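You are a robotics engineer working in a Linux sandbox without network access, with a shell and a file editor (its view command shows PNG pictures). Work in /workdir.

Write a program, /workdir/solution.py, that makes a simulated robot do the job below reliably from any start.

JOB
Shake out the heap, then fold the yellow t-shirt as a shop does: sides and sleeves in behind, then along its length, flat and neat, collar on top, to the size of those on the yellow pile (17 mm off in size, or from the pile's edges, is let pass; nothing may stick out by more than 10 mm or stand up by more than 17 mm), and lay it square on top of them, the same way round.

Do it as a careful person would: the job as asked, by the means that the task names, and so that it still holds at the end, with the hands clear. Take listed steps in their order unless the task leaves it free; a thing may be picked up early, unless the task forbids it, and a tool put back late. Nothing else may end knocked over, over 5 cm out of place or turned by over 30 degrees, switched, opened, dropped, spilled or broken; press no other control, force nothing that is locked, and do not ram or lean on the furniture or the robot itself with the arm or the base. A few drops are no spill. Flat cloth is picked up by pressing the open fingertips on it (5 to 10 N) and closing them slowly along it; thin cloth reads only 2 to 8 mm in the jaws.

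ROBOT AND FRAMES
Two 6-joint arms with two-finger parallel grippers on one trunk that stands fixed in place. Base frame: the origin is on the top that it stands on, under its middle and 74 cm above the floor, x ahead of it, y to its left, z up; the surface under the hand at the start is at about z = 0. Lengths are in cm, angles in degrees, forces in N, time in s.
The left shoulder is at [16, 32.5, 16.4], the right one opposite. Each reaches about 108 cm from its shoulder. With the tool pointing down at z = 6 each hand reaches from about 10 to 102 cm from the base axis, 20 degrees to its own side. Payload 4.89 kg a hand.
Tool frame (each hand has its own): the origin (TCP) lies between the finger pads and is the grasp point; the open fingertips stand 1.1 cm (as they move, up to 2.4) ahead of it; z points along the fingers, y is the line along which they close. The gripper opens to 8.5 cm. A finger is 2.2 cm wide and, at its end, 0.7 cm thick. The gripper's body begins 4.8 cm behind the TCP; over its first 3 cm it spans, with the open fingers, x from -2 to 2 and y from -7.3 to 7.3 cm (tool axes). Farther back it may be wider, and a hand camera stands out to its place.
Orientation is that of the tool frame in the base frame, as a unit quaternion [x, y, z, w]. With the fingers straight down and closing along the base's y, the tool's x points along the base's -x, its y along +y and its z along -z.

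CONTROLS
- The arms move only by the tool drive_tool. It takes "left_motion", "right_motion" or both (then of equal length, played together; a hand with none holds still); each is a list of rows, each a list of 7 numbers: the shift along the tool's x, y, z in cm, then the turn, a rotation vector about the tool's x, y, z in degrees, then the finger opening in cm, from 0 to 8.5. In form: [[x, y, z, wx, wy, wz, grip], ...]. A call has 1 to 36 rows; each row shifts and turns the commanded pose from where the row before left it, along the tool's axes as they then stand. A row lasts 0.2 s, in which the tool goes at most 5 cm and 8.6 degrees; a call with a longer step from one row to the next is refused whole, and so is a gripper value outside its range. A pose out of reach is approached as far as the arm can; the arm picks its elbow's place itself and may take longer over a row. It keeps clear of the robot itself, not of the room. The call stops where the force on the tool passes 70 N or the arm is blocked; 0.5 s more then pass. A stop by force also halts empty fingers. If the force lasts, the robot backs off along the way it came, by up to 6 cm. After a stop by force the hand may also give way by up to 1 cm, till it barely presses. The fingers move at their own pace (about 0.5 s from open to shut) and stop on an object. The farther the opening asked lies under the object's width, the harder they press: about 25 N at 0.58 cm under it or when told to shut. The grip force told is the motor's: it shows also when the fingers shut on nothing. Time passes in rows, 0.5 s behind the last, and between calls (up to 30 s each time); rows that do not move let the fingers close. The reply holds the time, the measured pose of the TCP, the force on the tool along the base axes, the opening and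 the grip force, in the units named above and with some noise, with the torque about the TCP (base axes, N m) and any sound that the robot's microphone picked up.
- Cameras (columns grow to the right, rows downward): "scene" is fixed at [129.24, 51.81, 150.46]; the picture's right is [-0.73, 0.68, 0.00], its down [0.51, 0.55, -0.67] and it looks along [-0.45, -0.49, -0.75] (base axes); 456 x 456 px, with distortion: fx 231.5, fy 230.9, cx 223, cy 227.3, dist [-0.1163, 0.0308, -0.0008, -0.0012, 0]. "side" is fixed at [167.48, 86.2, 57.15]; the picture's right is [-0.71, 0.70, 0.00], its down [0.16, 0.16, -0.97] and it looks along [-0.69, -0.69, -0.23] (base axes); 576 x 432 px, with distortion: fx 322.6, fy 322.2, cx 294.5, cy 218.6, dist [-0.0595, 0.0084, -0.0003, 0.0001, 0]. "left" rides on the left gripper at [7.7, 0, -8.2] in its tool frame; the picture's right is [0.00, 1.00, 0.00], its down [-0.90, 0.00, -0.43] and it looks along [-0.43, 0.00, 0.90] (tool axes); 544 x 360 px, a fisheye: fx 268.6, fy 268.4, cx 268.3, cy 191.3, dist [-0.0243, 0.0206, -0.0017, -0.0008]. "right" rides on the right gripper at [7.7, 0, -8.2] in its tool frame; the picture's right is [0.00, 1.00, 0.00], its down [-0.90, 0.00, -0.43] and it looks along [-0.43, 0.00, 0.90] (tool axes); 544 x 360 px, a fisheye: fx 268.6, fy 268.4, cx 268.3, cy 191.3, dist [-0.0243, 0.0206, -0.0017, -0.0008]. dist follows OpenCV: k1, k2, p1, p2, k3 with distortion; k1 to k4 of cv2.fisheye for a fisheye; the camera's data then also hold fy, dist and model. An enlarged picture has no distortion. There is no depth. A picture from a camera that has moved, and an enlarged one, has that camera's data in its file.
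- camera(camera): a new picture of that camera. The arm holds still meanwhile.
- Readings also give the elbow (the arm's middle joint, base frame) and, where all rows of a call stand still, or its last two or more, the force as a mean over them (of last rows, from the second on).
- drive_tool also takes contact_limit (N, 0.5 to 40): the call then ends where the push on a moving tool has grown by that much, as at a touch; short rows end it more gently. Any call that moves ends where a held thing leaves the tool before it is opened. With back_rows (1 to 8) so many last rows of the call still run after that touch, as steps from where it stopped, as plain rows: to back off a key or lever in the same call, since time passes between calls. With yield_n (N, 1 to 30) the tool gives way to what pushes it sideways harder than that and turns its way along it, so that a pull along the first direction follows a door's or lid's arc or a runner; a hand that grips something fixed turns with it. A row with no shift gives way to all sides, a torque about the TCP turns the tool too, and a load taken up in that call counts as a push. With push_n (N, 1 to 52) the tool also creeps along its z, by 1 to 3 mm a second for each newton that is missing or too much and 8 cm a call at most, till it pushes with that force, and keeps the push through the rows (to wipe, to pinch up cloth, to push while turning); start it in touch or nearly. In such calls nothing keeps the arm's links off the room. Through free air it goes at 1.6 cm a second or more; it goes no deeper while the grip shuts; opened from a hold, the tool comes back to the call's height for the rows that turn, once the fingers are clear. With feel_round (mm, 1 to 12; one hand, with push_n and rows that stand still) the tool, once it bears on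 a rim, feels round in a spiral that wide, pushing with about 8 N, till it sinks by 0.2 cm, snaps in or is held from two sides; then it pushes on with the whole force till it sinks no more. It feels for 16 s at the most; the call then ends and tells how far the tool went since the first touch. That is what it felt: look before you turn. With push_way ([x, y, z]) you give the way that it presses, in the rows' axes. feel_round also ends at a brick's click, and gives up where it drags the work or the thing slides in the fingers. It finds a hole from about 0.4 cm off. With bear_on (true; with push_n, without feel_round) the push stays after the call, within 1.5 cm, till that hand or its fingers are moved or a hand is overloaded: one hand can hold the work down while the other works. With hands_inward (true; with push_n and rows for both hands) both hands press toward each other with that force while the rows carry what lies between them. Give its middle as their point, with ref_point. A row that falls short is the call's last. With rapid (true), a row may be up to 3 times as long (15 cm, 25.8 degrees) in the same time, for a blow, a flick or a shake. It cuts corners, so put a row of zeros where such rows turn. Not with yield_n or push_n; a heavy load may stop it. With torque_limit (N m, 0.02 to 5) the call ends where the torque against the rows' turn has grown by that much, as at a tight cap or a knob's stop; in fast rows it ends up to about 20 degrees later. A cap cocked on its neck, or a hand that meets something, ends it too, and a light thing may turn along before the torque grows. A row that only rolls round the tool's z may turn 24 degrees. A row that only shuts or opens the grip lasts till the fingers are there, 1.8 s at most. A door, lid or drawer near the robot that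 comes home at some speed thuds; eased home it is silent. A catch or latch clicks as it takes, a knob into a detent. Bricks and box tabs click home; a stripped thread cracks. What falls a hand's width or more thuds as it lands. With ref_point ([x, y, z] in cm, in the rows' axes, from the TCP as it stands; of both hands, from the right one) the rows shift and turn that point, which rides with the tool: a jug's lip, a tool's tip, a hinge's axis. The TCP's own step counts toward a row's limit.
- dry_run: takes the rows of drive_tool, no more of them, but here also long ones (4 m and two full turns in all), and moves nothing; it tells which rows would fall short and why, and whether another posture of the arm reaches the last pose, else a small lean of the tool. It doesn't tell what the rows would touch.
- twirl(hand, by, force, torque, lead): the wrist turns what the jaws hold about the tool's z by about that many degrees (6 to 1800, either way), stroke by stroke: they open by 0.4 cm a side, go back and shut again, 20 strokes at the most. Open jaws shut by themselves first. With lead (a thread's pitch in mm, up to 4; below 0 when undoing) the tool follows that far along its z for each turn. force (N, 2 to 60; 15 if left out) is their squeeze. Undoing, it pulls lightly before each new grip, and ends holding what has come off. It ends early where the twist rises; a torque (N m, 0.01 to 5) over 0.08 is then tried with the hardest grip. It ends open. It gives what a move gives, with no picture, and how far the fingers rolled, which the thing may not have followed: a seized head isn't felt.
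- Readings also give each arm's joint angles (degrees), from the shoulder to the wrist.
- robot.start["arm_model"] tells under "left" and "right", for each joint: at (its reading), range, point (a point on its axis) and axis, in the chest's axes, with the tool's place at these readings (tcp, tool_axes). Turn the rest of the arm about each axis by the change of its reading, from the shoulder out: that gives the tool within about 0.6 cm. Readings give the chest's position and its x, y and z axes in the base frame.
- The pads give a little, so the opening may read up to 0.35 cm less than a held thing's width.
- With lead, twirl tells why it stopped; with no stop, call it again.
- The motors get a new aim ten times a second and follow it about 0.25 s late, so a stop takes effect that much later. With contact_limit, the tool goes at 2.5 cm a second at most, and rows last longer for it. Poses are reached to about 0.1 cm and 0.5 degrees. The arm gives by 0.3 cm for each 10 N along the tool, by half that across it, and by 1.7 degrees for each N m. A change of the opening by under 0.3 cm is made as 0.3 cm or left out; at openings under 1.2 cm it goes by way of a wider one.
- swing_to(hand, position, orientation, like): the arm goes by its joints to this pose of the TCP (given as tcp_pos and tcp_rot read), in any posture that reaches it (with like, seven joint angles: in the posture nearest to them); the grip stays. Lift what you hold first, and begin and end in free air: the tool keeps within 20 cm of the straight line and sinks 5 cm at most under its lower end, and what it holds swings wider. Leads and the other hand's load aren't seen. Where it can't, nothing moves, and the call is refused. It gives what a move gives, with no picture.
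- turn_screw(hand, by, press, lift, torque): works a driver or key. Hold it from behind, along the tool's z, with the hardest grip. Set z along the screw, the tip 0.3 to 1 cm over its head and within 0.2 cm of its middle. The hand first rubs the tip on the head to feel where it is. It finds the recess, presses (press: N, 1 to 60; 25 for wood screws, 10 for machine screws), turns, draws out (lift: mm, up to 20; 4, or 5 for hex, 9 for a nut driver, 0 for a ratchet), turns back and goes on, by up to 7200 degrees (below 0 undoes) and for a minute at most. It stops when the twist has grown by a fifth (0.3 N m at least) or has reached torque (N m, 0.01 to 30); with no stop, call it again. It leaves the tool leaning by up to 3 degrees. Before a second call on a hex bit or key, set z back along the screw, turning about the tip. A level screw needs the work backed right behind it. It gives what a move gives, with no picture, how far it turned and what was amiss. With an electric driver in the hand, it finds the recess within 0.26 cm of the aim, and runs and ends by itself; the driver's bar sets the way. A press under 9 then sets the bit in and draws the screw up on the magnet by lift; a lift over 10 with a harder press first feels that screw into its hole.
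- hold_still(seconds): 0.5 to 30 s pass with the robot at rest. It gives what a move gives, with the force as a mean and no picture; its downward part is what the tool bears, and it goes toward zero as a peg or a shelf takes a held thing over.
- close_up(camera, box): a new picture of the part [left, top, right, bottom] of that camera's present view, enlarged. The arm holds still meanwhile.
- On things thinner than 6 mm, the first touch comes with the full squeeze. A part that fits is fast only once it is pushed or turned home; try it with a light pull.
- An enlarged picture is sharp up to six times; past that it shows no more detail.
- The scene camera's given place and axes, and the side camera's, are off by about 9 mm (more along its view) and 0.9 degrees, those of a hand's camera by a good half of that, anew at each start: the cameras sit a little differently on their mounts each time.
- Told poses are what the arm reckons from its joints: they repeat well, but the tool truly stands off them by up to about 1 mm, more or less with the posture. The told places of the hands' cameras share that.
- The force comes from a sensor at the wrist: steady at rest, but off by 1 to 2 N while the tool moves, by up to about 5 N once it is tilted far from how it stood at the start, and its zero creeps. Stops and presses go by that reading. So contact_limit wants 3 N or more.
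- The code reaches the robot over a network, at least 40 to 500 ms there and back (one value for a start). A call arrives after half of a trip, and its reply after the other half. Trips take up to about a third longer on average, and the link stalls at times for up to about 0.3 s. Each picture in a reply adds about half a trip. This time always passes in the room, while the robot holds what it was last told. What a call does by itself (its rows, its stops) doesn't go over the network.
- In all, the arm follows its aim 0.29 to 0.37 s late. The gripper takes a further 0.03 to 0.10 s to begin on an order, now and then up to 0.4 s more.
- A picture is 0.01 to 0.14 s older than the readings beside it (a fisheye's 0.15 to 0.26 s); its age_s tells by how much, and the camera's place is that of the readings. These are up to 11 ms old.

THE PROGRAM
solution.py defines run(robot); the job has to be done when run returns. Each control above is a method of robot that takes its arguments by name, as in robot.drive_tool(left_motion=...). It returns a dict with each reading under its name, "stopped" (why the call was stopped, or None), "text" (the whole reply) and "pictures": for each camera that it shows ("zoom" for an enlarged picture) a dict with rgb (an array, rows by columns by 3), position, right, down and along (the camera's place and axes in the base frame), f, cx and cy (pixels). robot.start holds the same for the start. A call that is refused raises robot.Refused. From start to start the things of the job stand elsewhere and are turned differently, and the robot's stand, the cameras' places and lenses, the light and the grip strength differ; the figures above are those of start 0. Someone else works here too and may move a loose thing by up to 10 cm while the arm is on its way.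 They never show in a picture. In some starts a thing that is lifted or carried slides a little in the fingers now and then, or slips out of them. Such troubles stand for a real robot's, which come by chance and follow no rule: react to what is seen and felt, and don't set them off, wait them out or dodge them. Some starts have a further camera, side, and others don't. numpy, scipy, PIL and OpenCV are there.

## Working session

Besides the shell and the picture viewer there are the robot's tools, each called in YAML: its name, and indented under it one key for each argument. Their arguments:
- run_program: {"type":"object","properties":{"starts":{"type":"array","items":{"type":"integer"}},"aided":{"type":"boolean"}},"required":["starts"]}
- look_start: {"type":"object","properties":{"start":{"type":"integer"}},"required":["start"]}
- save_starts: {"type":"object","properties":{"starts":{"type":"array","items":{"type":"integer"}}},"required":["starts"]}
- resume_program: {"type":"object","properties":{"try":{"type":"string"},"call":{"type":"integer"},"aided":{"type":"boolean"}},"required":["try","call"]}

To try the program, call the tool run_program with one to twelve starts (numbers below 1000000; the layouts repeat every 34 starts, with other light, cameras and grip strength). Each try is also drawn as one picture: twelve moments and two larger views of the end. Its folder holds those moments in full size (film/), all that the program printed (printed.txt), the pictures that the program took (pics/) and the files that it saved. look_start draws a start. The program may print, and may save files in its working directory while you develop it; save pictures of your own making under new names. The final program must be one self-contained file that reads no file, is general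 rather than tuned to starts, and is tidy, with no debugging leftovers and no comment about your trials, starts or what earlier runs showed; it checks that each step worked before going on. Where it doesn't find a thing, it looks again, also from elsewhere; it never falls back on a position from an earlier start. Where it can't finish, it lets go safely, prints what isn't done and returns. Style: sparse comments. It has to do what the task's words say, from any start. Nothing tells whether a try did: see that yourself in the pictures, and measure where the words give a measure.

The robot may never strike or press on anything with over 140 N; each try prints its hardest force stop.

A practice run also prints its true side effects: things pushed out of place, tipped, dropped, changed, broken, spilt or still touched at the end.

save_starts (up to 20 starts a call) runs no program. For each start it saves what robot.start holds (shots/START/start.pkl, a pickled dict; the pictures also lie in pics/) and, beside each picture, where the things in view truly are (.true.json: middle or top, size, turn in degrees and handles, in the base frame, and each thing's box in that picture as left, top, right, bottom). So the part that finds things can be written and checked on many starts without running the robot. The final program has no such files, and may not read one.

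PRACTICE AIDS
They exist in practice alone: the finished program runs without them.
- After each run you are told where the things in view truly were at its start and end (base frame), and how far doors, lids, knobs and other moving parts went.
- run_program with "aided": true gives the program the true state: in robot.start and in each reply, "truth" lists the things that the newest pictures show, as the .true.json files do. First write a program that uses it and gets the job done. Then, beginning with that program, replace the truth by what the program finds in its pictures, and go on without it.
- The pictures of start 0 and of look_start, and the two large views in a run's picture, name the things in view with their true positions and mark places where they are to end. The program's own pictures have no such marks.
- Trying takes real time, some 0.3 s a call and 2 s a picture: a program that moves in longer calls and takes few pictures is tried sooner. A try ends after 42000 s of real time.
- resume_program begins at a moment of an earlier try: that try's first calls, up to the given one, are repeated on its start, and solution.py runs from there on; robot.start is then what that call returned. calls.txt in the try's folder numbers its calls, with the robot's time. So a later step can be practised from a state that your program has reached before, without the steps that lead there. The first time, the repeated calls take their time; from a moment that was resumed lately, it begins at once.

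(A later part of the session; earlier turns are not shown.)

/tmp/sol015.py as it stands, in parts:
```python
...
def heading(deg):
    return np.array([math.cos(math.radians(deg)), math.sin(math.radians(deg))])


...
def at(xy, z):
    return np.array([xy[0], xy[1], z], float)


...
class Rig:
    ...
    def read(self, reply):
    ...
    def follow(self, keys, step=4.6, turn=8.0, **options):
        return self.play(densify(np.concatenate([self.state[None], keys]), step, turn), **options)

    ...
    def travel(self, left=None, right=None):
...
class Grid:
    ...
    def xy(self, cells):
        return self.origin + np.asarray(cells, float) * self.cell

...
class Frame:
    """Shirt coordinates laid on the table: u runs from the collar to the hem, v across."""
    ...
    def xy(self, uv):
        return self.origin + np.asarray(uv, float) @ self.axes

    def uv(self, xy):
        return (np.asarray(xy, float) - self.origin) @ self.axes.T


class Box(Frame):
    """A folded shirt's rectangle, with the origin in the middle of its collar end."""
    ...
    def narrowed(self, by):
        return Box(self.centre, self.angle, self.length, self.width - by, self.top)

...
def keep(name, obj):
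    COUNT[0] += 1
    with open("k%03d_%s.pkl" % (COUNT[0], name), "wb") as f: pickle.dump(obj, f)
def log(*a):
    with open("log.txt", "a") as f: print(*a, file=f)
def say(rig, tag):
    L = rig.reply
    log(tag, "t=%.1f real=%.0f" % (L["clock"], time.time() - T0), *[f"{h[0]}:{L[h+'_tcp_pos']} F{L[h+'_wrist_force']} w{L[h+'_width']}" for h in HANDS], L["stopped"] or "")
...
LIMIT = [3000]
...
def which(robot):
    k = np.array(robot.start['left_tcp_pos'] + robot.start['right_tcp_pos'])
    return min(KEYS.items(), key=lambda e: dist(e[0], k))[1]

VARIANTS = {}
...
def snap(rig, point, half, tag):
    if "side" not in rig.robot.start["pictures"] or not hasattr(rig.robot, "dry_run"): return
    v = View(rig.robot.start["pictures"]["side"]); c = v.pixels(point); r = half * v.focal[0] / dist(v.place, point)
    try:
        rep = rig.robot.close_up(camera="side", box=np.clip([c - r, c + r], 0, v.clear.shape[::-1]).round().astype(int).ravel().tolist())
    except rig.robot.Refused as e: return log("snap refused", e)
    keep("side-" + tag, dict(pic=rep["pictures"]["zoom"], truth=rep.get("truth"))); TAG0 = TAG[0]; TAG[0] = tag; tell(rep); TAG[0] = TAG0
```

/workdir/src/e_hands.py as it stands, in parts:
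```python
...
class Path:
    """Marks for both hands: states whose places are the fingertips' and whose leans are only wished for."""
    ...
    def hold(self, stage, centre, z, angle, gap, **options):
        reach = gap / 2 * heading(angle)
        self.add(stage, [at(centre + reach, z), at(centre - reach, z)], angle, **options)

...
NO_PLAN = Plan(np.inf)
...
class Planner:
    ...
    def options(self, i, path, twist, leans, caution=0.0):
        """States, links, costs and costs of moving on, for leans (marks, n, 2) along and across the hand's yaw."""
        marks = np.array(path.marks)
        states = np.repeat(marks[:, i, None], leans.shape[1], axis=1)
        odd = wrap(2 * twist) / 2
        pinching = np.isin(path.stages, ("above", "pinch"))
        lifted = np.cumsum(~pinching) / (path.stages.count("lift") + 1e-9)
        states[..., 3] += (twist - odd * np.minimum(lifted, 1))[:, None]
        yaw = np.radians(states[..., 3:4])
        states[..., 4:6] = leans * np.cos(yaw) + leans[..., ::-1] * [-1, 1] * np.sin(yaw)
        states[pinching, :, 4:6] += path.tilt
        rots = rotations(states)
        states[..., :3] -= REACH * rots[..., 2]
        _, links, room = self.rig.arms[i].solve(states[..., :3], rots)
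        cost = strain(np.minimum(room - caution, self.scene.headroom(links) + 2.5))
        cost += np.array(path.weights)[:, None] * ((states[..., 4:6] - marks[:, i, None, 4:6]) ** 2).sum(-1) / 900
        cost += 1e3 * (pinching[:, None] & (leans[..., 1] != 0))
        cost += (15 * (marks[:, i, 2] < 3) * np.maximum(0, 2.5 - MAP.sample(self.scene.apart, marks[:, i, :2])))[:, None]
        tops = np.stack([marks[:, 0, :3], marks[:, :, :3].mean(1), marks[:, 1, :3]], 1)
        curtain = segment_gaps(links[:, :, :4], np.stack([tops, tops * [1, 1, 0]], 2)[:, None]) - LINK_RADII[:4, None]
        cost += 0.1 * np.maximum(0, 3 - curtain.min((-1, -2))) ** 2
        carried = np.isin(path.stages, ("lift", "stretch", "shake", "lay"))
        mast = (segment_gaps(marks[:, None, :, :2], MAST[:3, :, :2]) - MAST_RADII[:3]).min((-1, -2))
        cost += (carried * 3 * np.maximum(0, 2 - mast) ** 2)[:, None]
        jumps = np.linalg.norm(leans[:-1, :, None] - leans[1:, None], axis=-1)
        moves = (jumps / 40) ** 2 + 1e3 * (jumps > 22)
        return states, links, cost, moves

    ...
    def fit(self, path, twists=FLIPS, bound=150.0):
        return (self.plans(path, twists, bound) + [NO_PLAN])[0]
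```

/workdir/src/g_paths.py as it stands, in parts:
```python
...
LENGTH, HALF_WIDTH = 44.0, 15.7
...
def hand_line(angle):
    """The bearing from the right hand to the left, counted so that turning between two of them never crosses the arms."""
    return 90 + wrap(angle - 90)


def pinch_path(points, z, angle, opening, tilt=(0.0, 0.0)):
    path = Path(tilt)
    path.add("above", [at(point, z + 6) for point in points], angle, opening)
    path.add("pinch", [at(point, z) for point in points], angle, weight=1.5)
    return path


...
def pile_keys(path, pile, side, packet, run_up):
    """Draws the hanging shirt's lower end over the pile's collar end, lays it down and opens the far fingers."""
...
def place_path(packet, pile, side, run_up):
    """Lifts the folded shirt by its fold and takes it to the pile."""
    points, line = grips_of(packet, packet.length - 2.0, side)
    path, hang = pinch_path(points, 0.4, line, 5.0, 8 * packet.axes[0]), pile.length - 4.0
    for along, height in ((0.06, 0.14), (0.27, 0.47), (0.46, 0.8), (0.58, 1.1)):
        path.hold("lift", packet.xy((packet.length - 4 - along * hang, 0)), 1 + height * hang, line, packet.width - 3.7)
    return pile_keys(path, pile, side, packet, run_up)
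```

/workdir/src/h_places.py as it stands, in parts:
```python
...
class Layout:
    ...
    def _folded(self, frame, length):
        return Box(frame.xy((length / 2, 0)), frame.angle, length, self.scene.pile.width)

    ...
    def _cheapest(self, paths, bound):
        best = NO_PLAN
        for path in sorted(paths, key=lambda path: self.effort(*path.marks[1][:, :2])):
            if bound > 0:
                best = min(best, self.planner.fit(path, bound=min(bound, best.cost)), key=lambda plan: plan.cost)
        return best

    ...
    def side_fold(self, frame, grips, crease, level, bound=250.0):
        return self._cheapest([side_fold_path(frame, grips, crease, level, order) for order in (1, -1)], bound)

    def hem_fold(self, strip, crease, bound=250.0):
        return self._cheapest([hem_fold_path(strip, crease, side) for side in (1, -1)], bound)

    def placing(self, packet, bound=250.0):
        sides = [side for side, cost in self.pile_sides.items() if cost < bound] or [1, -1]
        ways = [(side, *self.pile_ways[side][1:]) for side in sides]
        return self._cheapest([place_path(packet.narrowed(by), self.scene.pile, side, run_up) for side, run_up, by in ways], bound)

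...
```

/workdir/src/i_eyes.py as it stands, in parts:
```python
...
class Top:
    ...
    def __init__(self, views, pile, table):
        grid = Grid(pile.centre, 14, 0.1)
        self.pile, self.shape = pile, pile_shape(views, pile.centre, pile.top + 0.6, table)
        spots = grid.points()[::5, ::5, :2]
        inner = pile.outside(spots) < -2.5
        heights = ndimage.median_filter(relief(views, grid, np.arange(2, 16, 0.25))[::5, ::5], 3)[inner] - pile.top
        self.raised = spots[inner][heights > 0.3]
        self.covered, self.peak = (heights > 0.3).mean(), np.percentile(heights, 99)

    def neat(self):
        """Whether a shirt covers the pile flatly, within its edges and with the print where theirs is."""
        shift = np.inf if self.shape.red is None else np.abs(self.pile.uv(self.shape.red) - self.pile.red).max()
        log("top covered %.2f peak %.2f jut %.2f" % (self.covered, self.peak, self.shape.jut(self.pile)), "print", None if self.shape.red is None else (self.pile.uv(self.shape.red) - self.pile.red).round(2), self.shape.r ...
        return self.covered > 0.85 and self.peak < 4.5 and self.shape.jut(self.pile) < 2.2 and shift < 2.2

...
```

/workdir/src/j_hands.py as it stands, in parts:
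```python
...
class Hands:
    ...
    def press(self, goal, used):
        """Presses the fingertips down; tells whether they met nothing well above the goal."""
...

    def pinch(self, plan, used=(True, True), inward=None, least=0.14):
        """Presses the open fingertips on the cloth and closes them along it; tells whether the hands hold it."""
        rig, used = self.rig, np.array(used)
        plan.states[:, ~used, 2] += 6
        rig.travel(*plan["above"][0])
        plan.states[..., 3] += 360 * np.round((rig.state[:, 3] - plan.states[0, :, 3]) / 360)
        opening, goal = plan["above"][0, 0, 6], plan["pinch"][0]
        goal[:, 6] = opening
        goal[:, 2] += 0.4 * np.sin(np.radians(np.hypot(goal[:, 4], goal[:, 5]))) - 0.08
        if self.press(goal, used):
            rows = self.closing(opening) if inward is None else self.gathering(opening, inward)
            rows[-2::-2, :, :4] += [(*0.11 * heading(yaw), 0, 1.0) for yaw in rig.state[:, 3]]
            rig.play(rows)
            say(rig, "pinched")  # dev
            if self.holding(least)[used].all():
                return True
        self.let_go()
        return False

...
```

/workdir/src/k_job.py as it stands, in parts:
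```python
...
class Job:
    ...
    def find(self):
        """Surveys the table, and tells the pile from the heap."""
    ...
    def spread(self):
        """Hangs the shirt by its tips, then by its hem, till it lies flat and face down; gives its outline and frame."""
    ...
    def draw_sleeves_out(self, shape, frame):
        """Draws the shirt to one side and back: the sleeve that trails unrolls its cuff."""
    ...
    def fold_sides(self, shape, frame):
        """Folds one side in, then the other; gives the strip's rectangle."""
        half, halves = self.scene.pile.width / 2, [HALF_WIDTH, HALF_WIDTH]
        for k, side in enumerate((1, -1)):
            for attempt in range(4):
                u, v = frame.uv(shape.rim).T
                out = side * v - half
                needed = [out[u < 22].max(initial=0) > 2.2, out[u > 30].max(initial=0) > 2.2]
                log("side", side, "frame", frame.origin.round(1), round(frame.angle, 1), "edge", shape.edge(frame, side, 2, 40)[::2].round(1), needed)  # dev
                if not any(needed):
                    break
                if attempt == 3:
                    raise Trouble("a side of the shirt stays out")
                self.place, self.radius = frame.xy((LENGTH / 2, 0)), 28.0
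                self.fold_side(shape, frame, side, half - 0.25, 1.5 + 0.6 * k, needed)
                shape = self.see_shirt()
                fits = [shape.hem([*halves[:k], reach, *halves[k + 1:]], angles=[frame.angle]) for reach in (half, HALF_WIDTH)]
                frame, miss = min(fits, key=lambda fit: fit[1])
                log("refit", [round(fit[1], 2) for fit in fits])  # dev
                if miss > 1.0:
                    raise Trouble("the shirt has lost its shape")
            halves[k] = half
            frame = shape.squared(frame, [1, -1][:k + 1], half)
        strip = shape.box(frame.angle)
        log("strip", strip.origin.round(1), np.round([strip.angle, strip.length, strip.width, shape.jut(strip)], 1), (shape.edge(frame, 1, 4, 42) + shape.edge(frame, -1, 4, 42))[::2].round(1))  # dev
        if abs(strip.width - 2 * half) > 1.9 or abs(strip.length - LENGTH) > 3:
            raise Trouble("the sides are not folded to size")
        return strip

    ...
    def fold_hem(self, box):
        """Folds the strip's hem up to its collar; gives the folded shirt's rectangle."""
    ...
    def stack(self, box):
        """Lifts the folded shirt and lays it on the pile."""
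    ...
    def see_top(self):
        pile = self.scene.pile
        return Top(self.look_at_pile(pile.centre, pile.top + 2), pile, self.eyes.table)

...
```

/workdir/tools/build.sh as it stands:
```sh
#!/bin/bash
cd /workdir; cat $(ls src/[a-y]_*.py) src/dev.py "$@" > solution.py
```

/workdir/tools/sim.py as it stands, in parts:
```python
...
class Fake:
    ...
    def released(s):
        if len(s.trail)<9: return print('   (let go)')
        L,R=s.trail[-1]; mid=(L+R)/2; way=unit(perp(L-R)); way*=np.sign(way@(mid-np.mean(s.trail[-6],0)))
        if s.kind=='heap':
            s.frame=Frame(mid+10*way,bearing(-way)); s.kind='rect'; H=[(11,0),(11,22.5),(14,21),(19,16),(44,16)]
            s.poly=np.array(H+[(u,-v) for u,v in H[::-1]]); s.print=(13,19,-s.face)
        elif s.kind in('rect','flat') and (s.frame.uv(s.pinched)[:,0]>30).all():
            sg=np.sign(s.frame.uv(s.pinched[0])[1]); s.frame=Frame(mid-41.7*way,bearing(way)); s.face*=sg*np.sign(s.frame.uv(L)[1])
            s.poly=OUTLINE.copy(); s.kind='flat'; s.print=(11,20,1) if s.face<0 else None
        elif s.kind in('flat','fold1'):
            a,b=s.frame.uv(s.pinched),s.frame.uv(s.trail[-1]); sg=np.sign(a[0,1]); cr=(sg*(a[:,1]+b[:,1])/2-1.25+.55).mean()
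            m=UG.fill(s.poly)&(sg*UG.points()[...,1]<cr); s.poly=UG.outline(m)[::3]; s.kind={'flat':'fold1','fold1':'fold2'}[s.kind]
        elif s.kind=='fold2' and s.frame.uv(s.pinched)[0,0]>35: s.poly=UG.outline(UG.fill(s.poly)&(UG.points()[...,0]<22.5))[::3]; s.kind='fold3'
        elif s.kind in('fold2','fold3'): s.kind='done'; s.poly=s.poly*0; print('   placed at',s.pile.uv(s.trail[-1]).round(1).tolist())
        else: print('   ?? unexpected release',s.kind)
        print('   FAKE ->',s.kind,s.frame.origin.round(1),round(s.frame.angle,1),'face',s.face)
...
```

View /workdir/view/g.png

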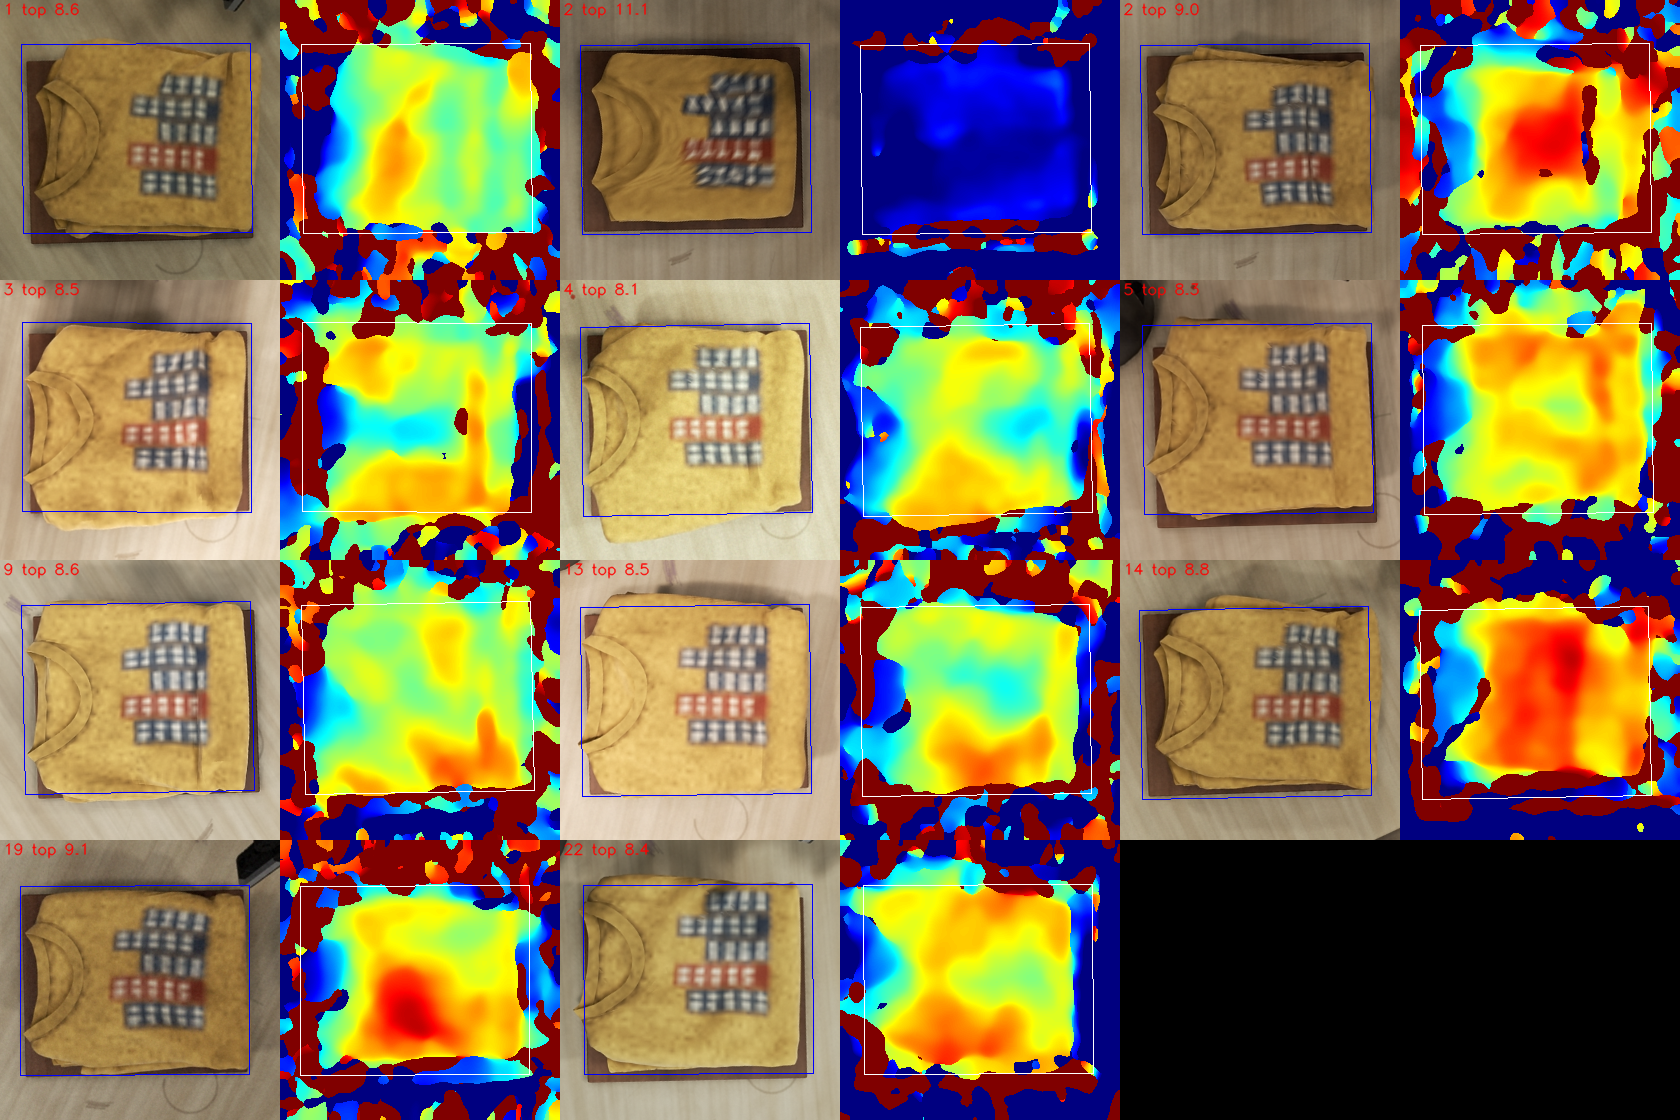

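```bash
cd /workdir; python - <<'E'
def sub(f,a,b):
    s=open(f).read(); assert s.count(a)==1,(f,a,s.count(a)); open(f,'w').write(s.replace(a,b))
sub('src/i_eyes.py','''np.arange(2, 16, 0.25))[::5, ::5], 3)[inner] - pile.top
''','''np.arange(2, 16, 0.25))[::5, ::5], 7)[inner] - pile.top
        self.summit = spots[inner][np.argsort(heights)[-8]]  # dev
''')
sub('src/i_eyes.py','''        shift = np.inf if self.shape.red is None else np.abs(self.pile.uv(self.shape.red) - self.pile.red).max()
''','''        shift = np.inf if self.shape.red is None else np.abs(self.pile.uv(self.shape.red) - self.pile.red + [1.0, 0]).max()
''')
sub('src/k_job.py','half - 0.25, 1.5','half - 0.35, 1.5')
sub('src/j_hands.py','''    def pinch(self, plan''','''    def approach(self, plan):
        self.rig.travel(*plan["above"][0])
        plan.states[..., 3] += 360 * np.round((self.rig.state[:, 3] - plan.states[0, :, 3]) / 360)

    def pinch(self, plan''')
sub('src/j_hands.py','''        rig.travel(*plan["above"][0])
        plan.states[..., 3] += 360 * np.round((rig.state[:, 3] - plan.states[0, :, 3]) / 360)
        opening''','''        self.approach(plan)
        opening''')
E
cat > exp/v16.py <<'E'


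def squaring_path(pile, side, along):
    path, line, centre = Path(), hand_line(pile.angle - 90 * side), pile.xy((along, 0))
    path.hold("above", centre, pile.top + 6, line, pile.width + 9, grip=6)
    for z, wider, weight in ((-1, 9, 0.25), (-1, 1.6, 1.5), (-1, 6, 0.25), (7, 7, 0.25)):
        path.hold("push", centre, pile.top + z, line, pile.width + wider, grip=6, weight=weight)
    return path


def attempt(self):
    self.done = 1
    shape, frame = self.draw_sleeves_out(*self.spread())
    self.done = 2
    box = self.fold_hem(self.fold_sides(shape, frame))
    self.done = 3
    self.stack(box)
    pile = self.scene.pile
    keep("pilebox", vars(pile))
    top = self.see_top(); top.neat()
    snap(self.rig, at(pile.centre, 7), 17, "end")
    plan = self.layout._cheapest([squaring_path(pile, s, 7.0) for s in (1, -1)], 150)
    log("squaring", plan.cost)
    if plan is not NO_PLAN:
        log(plan["push"].round(1).tolist())
        self.hands.approach(plan)
        self.rig.follow(plan["push"][:2], step=[3, 1], contact_limit=6); say(self.rig, "squared")
        self.rig.follow(plan["push"][2:], step=[1.5, 4])
        top = self.see_top(); top.neat()
    paths = []
    for s in (1, -1):
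        line = hand_line(pile.angle - 90 * s)
        paths += [(pinch_path([top.summit, top.summit - 17 * heading(line)], 6.2, line, 3.0), [True, False]), (pinch_path([top.summit + 17 * heading(line), top.summit], 6.2, line, 3.0), [False, True])]
    plan, used = min(((self.layout.planner.fit(p), u) for p, u in paths), key=lambda e: e[0].cost)
    log("pat", plan.cost, pile.uv(top.summit).round(1))
    if plan is not NO_PLAN:
        used = np.array(used); plan.states[:, ~used, 2] += 6
        self.hands.approach(plan); goal = plan["pinch"][0]; goal[:, 6] = 3.0
        self.hands.press(goal, used)
        self.rig.follow([plan["above"][0]], step=2)
        self.see_top().neat()


Job.attempt = attempt
LIMIT[0] = 4000


def setup(robot):
    VARIANTS["shake"] = which(robot) in (1, 2, 5, 9, 22)
    log("start", which(robot), VARIANTS)
E
tools/build.sh exp/v16.py; export OMP_NUM_THREADS=1; (python tools/sim.py 25 4 > /tmp/o1.txt 2>&1 &) ; python tools/sim.py 1 9 > /tmp/o2.txt 2>&1; sleep 20; cut -c1-260 /tmp/o2.txt | head -120; grep -E "^==|tug|squaring|pat|layout|AGAIN|TROUB|Error" /tmp/o1.txt | cut -c1-300
```

```text
== start 1
start 1 {'shake': True}
calibration 3097 2714 1651 0.0003 [-0.   -0.01  0.01  0.01 -0.   -0.    0.    0.    0.01 -0.    0.   -0.  ]
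table 258.1896087582464 [[5.0, -60.0], [90.0, 24.0], [34.0, 81.0], [-51.0, -4.0]]
yellow [([41.5, 33.1], np.float64(430.0)), ([12.4, 18.0], np.float64(193.0))] others [([-27.0, -0.0], np.float64(709.5))]
as_pile 4.4043492041528225 0.0031340904533863068 0.995172110920239 (18.23868179321289, 22.313278198242188) [([46.3, 33.3], np.float64(18.3))] 0.0
pile [41.62 32.75] [346.01  23.01  18.84   5.     3.25]
layout {1: (np.float64(11.577969842391305), 6.0, 0.0), -1: (np.float64(0.5737419941790931), 6.0, 0.0)} {1: [([23.0, -19.0], -120, np.float64(24.5))], -1: [([25.0, -19.0], -120, np.float64(44.8)), ([13.0, -27.0], -120, np.float64(49.1)), ([18.0, -22.0], -120, n
shape [11.7 18.1] area 212 cut 0.0 red []
hem [-23.6  34.8] 325.3 miss 1.59 red side 0.0
plan tips 119.5 (90, 150) lay [33. 16.] 75 -1 pinch [[[15.1, 26.7, 2.2, -13.9, 43.7, -10.8, 0.0], [9.6, 9.2, 2.4, 226.1, 0.0, 0.0, 0.0]]]
gap 42.1
   FAKE -> rect [35.4 26. ] -105.0 face -1
shape [28.5  0.2] area 1113 cut 0.0 red [([32.8, 10.1], np.float64(14.2))]
hem [35.5 26. ] 255.0 miss 0.17 red side 3.1758467675152473
   tucked 6.0 top 11.0 reach 22.1 -22.2
   armpits [np.float64(17.7), np.float64(17.8)]
plan hem 51.4 (0, 0) lay [ 25. -19.] -120 -1 pinch [[[38.2, -19.1, 2.4, -195.0, 9.7, -2.6, 0.0], [10.6, -11.7, 2.4, -15.0, 4.8, -1.3, 0.0]]]
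gap 28.6
   FAKE -> flat [46.5 16.8] -120.0 face 1.0
shape [35.5 -2.1] area 1450 cut 0.0 red []
hem [46.5 16.9] 240.1 miss 0.05 red side 0.0
   tucked 0.1 top 0.1 reach 23.6 -23.8
   armpits [np.float64(18.2), np.float64(18.3)]
plan hem 27.6 (180, 180) lay [ 23. -19.] -120 1 pinch [[[37.4, -27.4, 2.4, -30.0, 8.7, -5.0, 0.0], [12.8, -13.2, 2.4, 150.0, -8.7, 5.0, 0.0]]]
gap 28.6
   FAKE -> flat [43.8 17. ] -120.0 face 1.0
shape [32.8 -2. ] area 1452 cut 0.0 red []
hem [43.8 17. ] 240.0 miss 0.04 red side 0.0
   tucked 0.1 top 0.1 reach 23.8 -23.7
sleeves [58, 57]
tug -58.14420639109582 -7
   (let go)
shape [32.8 -2. ] area 1452 cut 0.017 red []
sleeves [60, 59] [43.7 17. ] 240.1 0.04
side 1 frame [43.7 17. ] 240.1 edge [ 9.4 12.7 16.8 20.5 23.7 23.  22.3 21.1 20.1 15.6 15.7 15.6 15.6 15.7
 15.7 15.6 15.7 15.7 15.6 15.6] [np.True_, np.True_]
fold [[10.7, 22.3], [42.4, 14.5]] 2.5 [[[57.7, -3.4, 2.4, -119.9, 5.0, 8.7, 0.0], [35.2, -26.9, 2.4, 60.1, -2.5, -4.3, 0.0]]] [[35.0, 9.7, 3.7, -119.9, -16.7, 21.1, 0.0], [26.3, -21.4, 3.7, 60.1, -14.9, 14.3, 0.0]]
   FAKE -> fold1 [43.8 17. ] -120.0 face 1.0
shape [29.1 -0. ] area 1113 cut 0.0 red []
refit [np.float32(0.15), np.float32(0.94)]
side 1 frame [43.6 17.1] 239.9 edge [8.9 9.  9.  9.  9.  9.1 9.  9.  9.1 9.1 9.1 9.1 9.  9.2 9.1 9.1 9.1 9.1
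 9.1 9.1] [np.False_, np.False_]
side -1 frame [43.3 17.3] 240.0 edge [ 8.9 12.3 16.3 20.  23.1 22.6 21.4 20.5 19.5 15.1 15.1 15.  15.1 15.1
 15.1 15.1 15.1 15.  15.1 15.1] [np.True_, np.True_]
fold [[10.6, -21.7], [42.4, -14.0]] 3.1 [[[19.1, 19.0, 2.4, -120.0, -5.0, -8.7, 0.0], [9.9, -12.4, 2.4, 60.0, 0.0, 0.0, 0.0]]] [[41.6, 6.9, 4.0, -120.0, 35.3, -8.8, 0.0], [18.6, -17.2, 3.6, 60.0, 28.5, -10.7, 0.0]]
   FAKE -> fold2 [43.8 17. ] -120.0 face 1.0
shape [32.4 -2.1] area 799 cut 0.0 red []
refit [np.float32(0.13), np.float32(1.58)]
side -1 frame [43.3 17.3] 240.3 edge [8.9 9.  8.9 9.  9.  9.  9.  9.  9.1 9.1 9.1 9.  9.1 9.1 9.1 9.1 9.1 9.1
 9.2 9.2] [np.False_, np.False_]
strip [43.5 17.1] [2.40e+02 4.39e+01 1.84e+01 1.00e-01] [18.3 18.3 18.4 18.3 18.3 18.3 18.3 18.4 18.3 18.3 18.3 18.4 18.3 18.3
 18.3 18.3 18.3 18.4 18.3 18.3]
hem fold 7.3 [[[28.6, -23.8, 2.5, -30.0, 13.0, -7.5, 0.0], [15.4, -16.1, 2.5, -30.0, -17.3, 10.0, 0.0]]] [[48.4, 10.1, 4.4, -30.0, 29.8, 11.7, 0.0], [35.1, 17.1, 4.6, -30.0, -3.7, 13.7, 0.0]]
   FAKE -> fold3 [43.8 17. ] -120.0 face 1.0
shape [37.8  7.2] area 402 cut 0.0 red []
box [43.5 17.1] [2.40e+02 2.24e+01 1.84e+01 1.00e-01 2.40e+02]
as_pile 4.403931230306625 0.0018846020102500916 0.999300636767372 (18.141664505004883, 22.070743560791016) [([46.5, 33.3], np.float64(18.6))] 0.0
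pile [41.66 32.87] [345.94  22.74  18.79   5.     3.26]
stack [43.5 17.1] [240.   22.4  18.4] 1.0 [[[26.7, 2.9, 2.8, -30.0, -12.7, -1.9, 0.0], [39.6, -4.6, 2.8, 150.0, 4.7, -11.9, 0.0]]] [[51.8, 37.9, 9.1, -104.1, 21.8, 4.8, 0.0], [48.2, 23.5, 9.1, 75.9, 15.8, -19.4, 0.0]]
   placed at [[8.2, 7.0], [8.2, -6.8]]
   FAKE -> done [43.8 17. ] -120.0 face 1.0
top covered 1.00 peak 2.39 jut 0.13 print [ 0.36 -0.05] [([46.9, 33.2], np.float64(21.6))]
squaring 0.022222222222222213
[[[40.9, 47.8, 6.4, -104.1, 2.4, 9.7, 6.0], [33.9, 20.0, 6.4, 75.9, -2.4, -9.7, 6.0]], [[40.0, 44.2, 6.4, -104.1, 2.4, 9.7, 6.0], [34.8, 23.6, 6.4, 75.9, -2.4, -9.7, 6.0]], [[40.5, 46.4, 6.4, -104.1, 2.4, 9.7, 6.0], [34.3, 21.5, 6.4, 75.9, -2.4, -9.7, 6.0]], [
top covered 1.00 peak 2.41 jut -0.01 print [-0.13  0.15] [([46.4, 33.5], np.float64(24.6))]
pat 0.015555555555555548 [16.   6.3]
top covered 1.00 peak 2.41 jut 0.13 print [0.39 0.04] [([46.9, 33.3], np.float64(21.1))]
== end 1 done clock 264 awake 52 minroom 3.0 cpu 88
== start 9
start 9 {'shake': True}
calibration 3625 3394 2396 0.0003 [ 0.    0.01  0.01 -0.01  0.   -0.    0.   -0.02  0.01  0.01  0.   -0.  ]
table 237.28037719130515 [[-6.0, -72.0], [74.0, -72.0], [74.0, 48.0], [-6.0, 48.0]]
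yellow [([42.3, -45.4], np.float64(442.75)), ([44.3, -11.0], np.float64(197.5))] others [([60.0, 32.0], np.float64(597.5))]
as_pile 4.391729906201363 0.005317281931638718 0.9959704863192629 (22.28115463256836, 18.12596321105957) [([39.1, -48.6], np.float64(20.9))] 0.0
pile [ 42.27 -44.71] [212.03  22.97  18.74   4.99   3.27]
layout {1: (np.float64(7.623826522634628), 6.0, 0.0), -1: (np.float64(37.84898710401513), 6.0, 0.0)} {1: [([64.0, -5.0], 0, np.float64(6.2)), ([59.0, -5.0], -15, np.float64(7.3)), ([52.0, -5.0], -30, np.float64(15.7))], -1: [([38.0, -22.0], -90, np.float64(18.
shape [ 44.4 -11.2] area 212 cut 0.0 red []
hem [  8.8 -26.3] 13.5 miss 1.61 red side 0.0
plan tips 5.4 (0, 0) lay [ 43. -21.] -75 1 pinch [[[39.9, -3.2, 2.4, -59.3, -5.1, 8.6, 0.0], [49.3, -19.0, 2.4, 120.7, 5.1, -8.6, 0.0]]]
gap 42.1
   FAKE -> rect [ 45.8 -30.9] 105.0 face -1
shape [38.8 -5.1] area 1113 cut 0.0 red [([40.1, -15.9], np.float64(14.4))]
hem [ 45.7 -30.9] 104.8 miss 0.16 red side 3.180966166417835
   tucked 6.0 top 11.0 reach 22.1 -22.1
   armpits [np.float64(17.5), np.float64(17.8)]
plan hem 8.3 (180, 0) lay [64. -5.] 0 1 pinch [[[48.4, 14.1, 2.4, 15.1, -9.7, -2.6, 0.0], [21.0, 6.7, 2.4, 15.1, 0.0, 0.0, 0.0]]]
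gap 28.6
   FAKE -> flat [22.5 -4.8] 0.0 face 1.0
shape [44.4 -4.8] area 1456 cut 0.0 red []
hem [22.5 -4.8] -0.0 miss 0.0 red side 0.0
   tucked 0.0 top 0.1 reach 23.6 -23.6
   armpits [np.float64(18.1), np.float64(18.3)]
plan hem 6.9 (180, 0) lay [64. -5.] 0 1 pinch [[[65.4, 9.4, 2.4, 90.0, 0.0, 5.0, 0.0], [65.4, -19.0, 2.4, 90.0, -0.0, -10.0, 0.0]]]
gap 28.6
   FAKE -> flat [22.5 -4.9] -0.0 face 1.0
shape [44.4 -4.9] area 1453 cut 0.0 red []
hem [22.5 -5. ] 0.1 miss 0.04 red side 0.0
   tucked 0.0 top 0.1 reach 23.8 -23.5
sleeves [59, 57]
tug -28.951025742613215 -4.5
   (let go)
shape [44.4 -4.9] area 1451 cut 0.0 red []
sleeves [58, 59] [22.4 -4.8] -0.0 0.01
   (let go)
shape [44.5 -4.9] area 1455 cut 0.0 red []
sleeves [59, 58] [22.5 -5. ] -0.0 0.0
side 1 frame [22.5 -5. ] -0.0 edge [ 9.6 13.  16.8 20.8 23.6 23.  22.  21.  20.  15.6 15.6 15.6 15.6 15.6
 15.6 15.6 15.6 15.6 15.6 15.6] [np.True_, np.True_]
fold [[10.5, 22.2], [42.4, 14.5]] 4.7 [[[65.5, 9.5, 2.4, -0.0, 30.0, -0.0, 0.0], [33.0, 17.2, 2.4, -0.0, 10.0, -0.0, 0.0]]] [[64.6, -1.4, 3.7, -0.0, 10.0, -30.0, 0.0], [32.4, -9.0, 3.5, -0.0, -5.0, -30.0, 0.0]]
   FAKE -> fold1 [22.5 -4.9] -0.0 face 1.0
shape [44.5 -9.1] area 1111 cut 0.0 red []
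refit [np.float32(0.15), np.float32(0.93)]
side 1 frame [22.4 -5.2] -0.0 edge [9.  9.  9.  9.  9.  9.  9.  9.  9.  9.  9.  9.  9.  9.  9.  9.  9.  9.
 9.  8.8] [np.False_, np.False_]
side -1 frame [22.4 -5.5] -0.0 edge [ 8.2 11.8 15.6 19.6 23.  22.6 21.6 20.6 19.6 15.  15.  15.  15.  15.
 15.  15.  15.  15.  15.  15. ] [np.True_, np.True_]
fold [[10.7, -21.6], [42.4, -13.9]] 1.1 [[[64.8, -19.5, 2.4, -180.0, 0.0, 0.0, 0.0], [33.1, -27.2, 2.4, -0.0, 0.0, 0.0, 0.0]]] [[65.2, -9.7, 3.5, -180.0, 10.0, 30.0, 0.0], [32.7, -1.8, 4.0, -0.0, -10.0, 35.0, 0.0]]
   FAKE -> fold2 [22.5 -4.9] -0.0 face 1.0
shape [44.7 -5.2] area 801 cut 0.0 red []
```

```bash
cd /workdir; grep "plan tips" /tmp/fake/1.txt runs/015_start1/log.txt | cut -c1-200; grep -E "^==|tug|squaring|pat|layout|AGAIN|TROUB|Error|plan" /tmp/o1.txt | cut -c1-300
python - <<'E'
f='/workdir/tools/sim.py'; s=open(f).read()
s=s.replace("""        if len(s.trail)<9: return print('   (let go)')
""","""        if s.kind=='flat' and s.trail and s.frame.uv(s.pinched)[:,0].min()<30:
            a,b=s.frame.uv(s.pinched),s.frame.uv(s.trail[-1]); d=(b-a)[:,1].mean()
            if d*a[0,1]>0: s.frame=Frame(s.frame.xy((0,d+1.2*np.sign(d))),s.frame.angle); return print('   FAKE tugged',d.round(1))
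        if len(s.trail)<9: return print('   (let go)')
""")
open(f,'w').write(s)
E
```

```text
/tmp/fake/1.txt:plan tips 22.7 (90, 150) lay [33. 16.] 75 -1 pinch [[[15.1, 26.7, 2.2, -13.9, 43.7, -10.8, 0.0], [9.6, 9.2, 2.4, 226.1, 0.0, 0.0, 0.0]]]
runs/015_start1/log.txt:plan tips 21.1 (240, 150) lay [33. 16.] 75 -1 pinch [[[14.9, 28.5, 2.5, 136.2, 18.0, -17.3, 0.0], [9.4, 7.6, 2.4, 226.2, 0.0, 0.0, 0.0]]]
== start 25
layout {1: (np.float64(28.445883955862737), 6.0, 0.0), -1: (inf, 3.0, 0.0)} {1: [], -1: []}
plan tips 4.8 (0, 0) lay [ 60. -10.] 0 1 pinch [[[29.8, -3.3, 2.4, -59.3, -5.1, 8.6, 0.0], [39.2, -19.1, 2.4, 120.7, 5.1, -8.6, 0.0]]]
plan tips 5.1 (0, 0) lay [ 60. -10.] 0 1 pinch [[[26.9, 4.6, 2.4, -49.0, -6.6, 7.6, 0.0], [57.1, -30.2, 2.4, 131.0, 6.6, -7.6, 0.0]]]
plan tips 6.0 (240, 0) lay [ 60. -10.] 0 1 pinch [[[57.1, 10.2, 2.4, 109.2, -1.6, 4.7, 0.0], [26.9, -24.8, 2.4, 49.2, 3.3, 3.8, 0.0]]]
plan tips 5.1 (0, 0) lay [ 60. -10.] 0 1 pinch [[[26.9, 4.6, 2.4, -49.0, -6.6, 7.6, 0.0], [57.1, -30.2, 2.4, 131.0, 6.6, -7.6, 0.0]]]
plan tips 6.0 (240, 0) lay [ 60. -10.] 0 1 pinch [[[57.1, 10.2, 2.4, 109.2, -1.6, 4.7, 0.0], [26.9, -24.8, 2.4, 49.2, 3.3, 3.8, 0.0]]]
plan tips 5.1 (0, 0) lay [ 60. -10.] 0 1 pinch [[[26.9, 4.6, 2.4, -48.9, -6.6, 7.5, 0.0], [57.3, -30.2, 2.4, 131.1, 6.6, -7.5, 0.0]]]
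plan tips 6.0 (240, 0) lay [ 60. -10.] 0 1 pinch [[[57.1, 10.2, 2.4, 109.2, -1.6, 4.7, 0.0], [26.9, -24.8, 2.4, 49.2, 3.3, 3.8, 0.0]]]
plan tips 5.1 (0, 0) lay [ 60. -10.] 0 1 pinch [[[26.9, 4.6, 2.4, -49.0, -6.6, 7.6, 0.0], [57.1, -30.2, 2.4, 131.0, 6.6, -7.6, 0.0]]]
plan tips 6.0 (240, 0) lay [ 60. -10.] 0 1 pinch [[[57.1, 10.2, 2.4, 109.2, -1.6, 4.7, 0.0], [26.9, -24.8, 2.4, 49.2, 3.3, 3.8, 0.0]]]
plan tips 5.1 (0, 0) lay [ 60. -10.] 0 1 pinch [[[26.9, 4.8, 2.4, -49.2, -6.5, 7.6, 0.0], [57.1, -30.2, 2.4, 130.8, 6.5, -7.6, 0.0]]]
plan tips 5.1 (0, 0) lay [ 60. -10.] 0 1 pinch [[[26.9, 4.6, 2.4, -49.0, -6.6, 7.6, 0.0], [57.1, -30.2, 2.4, 131.0, 6.6, -7.6, 0.0]]]
plan tips 5.1 (0, 0) lay [ 60. -10.] 0 1 pinch [[[26.9, 4.6, 2.4, -48.9, -6.6, 7.5, 0.0], [57.3, -30.2, 2.4, 131.1, 6.6, -7.5, 0.0]]]
AGAIN the shirt does not come to lie flat
plan tips 5.1 (0, 0) lay [ 60. -10.] 0 1 pinch [[[26.9, 4.6, 2.4, -48.9, -6.6, 7.5, 0.0], [57.3, -30.2, 2.4, 131.1, 6.6, -7.5, 0.0]]]
plan tips 6.0 (240, 0) lay [ 60. -10.] 0 1 pinch [[[57.1, 10.2, 2.4, 109.0, -1.6, 4.7, 0.0], [26.9, -24.6, 2.4, 49.0, 3.3, 3.8, 0.0]]]
plan tips 5.1 (0, 0) lay [ 60. -10.] 0 1 pinch [[[26.7, 4.6, 2.4, -48.7, -6.6, 7.5, 0.0], [57.3, -30.2, 2.4, 131.3, 6.6, -7.5, 0.0]]]
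plan tips 5.1 (0, 0) lay [ 60. -10.] 0 1 pinch [[[26.9, 4.6, 2.4, -49.0, -6.6, 7.6, 0.0], [57.1, -30.2, 2.4, 131.0, 6.6, -7.6, 0.0]]]
plan tips 5.1 (0, 0) lay [ 60. -10.] 0 1 pinch [[[26.9, 4.6, 2.4, -49.0, -6.6, 7.6, 0.0], [57.1, -30.2, 2.4, 131.0, 6.6, -7.6, 0.0]]]
```

```bash
cd /workdir; pkill -f tools/sim.py; sed -i 's/cost += (carried \* 3 \* np.maximum(0, 2 - mast) \*\* 2)/cost += (carried * 3 * np.minimum(0, mast) ** 2)/' src/e_hands.py; tools/build.sh exp/v16.py; cat > /tmp/d25.py <<'E'
import sys; sys.argv=sys.argv[:1]; __name__='x'
exec(open('/workdir/tools/sim.py').read())
os.chdir('/tmp/fk'); f=Fake(25); j=Job(f); j.find(); L=j.layout
F=Frame((15.5,-2.5),0)
print([L.side_fold(F,SIDE_GRIPS*[1,s],s*9.45,1.5).cost for s in (1,-1)],L.hem_fold(L._folded(F,LENGTH),22.9).cost)
P=j.scene.pile
for ln in (21,21.9,22.4): print(ln,L.placing(L._folded(F,ln)).cost)
pickle.dump((P.centre,P.angle,P.length,P.width,P.top),open('/tmp/p25.pkl','wb'))
for ln in (21.9,22.4):
  for side in (1,):
    for ru in (6,3):
        for by in (0,2,4):
            print(ln,ru,by,L.planner.fit(place_path(L._folded(F,ln).narrowed(by),P,side,ru),bound=300).cost,L.planner.fit(pile_keys(Path(),P,side,Box(P.centre,P.angle,ln,P.width-by),ru),bound=300).cost)
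E
OMP_NUM_THREADS=1 python /tmp/d25.py 2>&1 | tail -22
```

```text
calibration 3438 3192 2193 0.0003 [ 0.    0.    0.   -0.    0.   -0.    0.   -0.02  0.01  0.01  0.    0.  ]
table 267.0563411235809 [[-17.0, -71.0], [64.0, -71.0], [64.0, 48.0], [-17.0, 48.0]]
yellow [([30.3, -49.5], np.float64(453.0)), ([34.6, -11.3], np.float64(201.25))] others [([51.0, 31.0], np.float64(587.0))]
as_pile 4.418882008641958 0.004899177700281143 0.9961229660959503 (22.252609252929688, 18.200572967529297) [([26.8, -51.9], np.float64(20.2))] 0.0
pile [ 30.64 -48.75] [198.01  22.92  18.85   5.02   3.43]
layout {1: (np.float64(28.445883955862737), 6.0, 0.0), -1: (inf, 3.0, 0.0)} {1: [], -1: []}
[np.float64(95.7123848716674), np.float64(1.5753022448639757)] 2.2282278501889623
21 27.106938013110074
21.9 inf
22.4 inf
21.9 6 0 inf 27.825834832157938
21.9 6 2 inf 26.432212316987613
21.9 6 4 inf 27.415543429163105
21.9 3 0 inf 27.82026840744704
21.9 3 2 inf 26.41225152247413
21.9 3 4 inf 27.44343934607817
22.4 6 0 inf 28.41621014446803
22.4 6 2 inf 27.058078248751084
22.4 6 4 inf 31.223303081087835
22.4 3 0 inf 28.410643719757132
22.4 3 2 inf 27.0381174542376
22.4 3 4 inf 31.2511989980029
```

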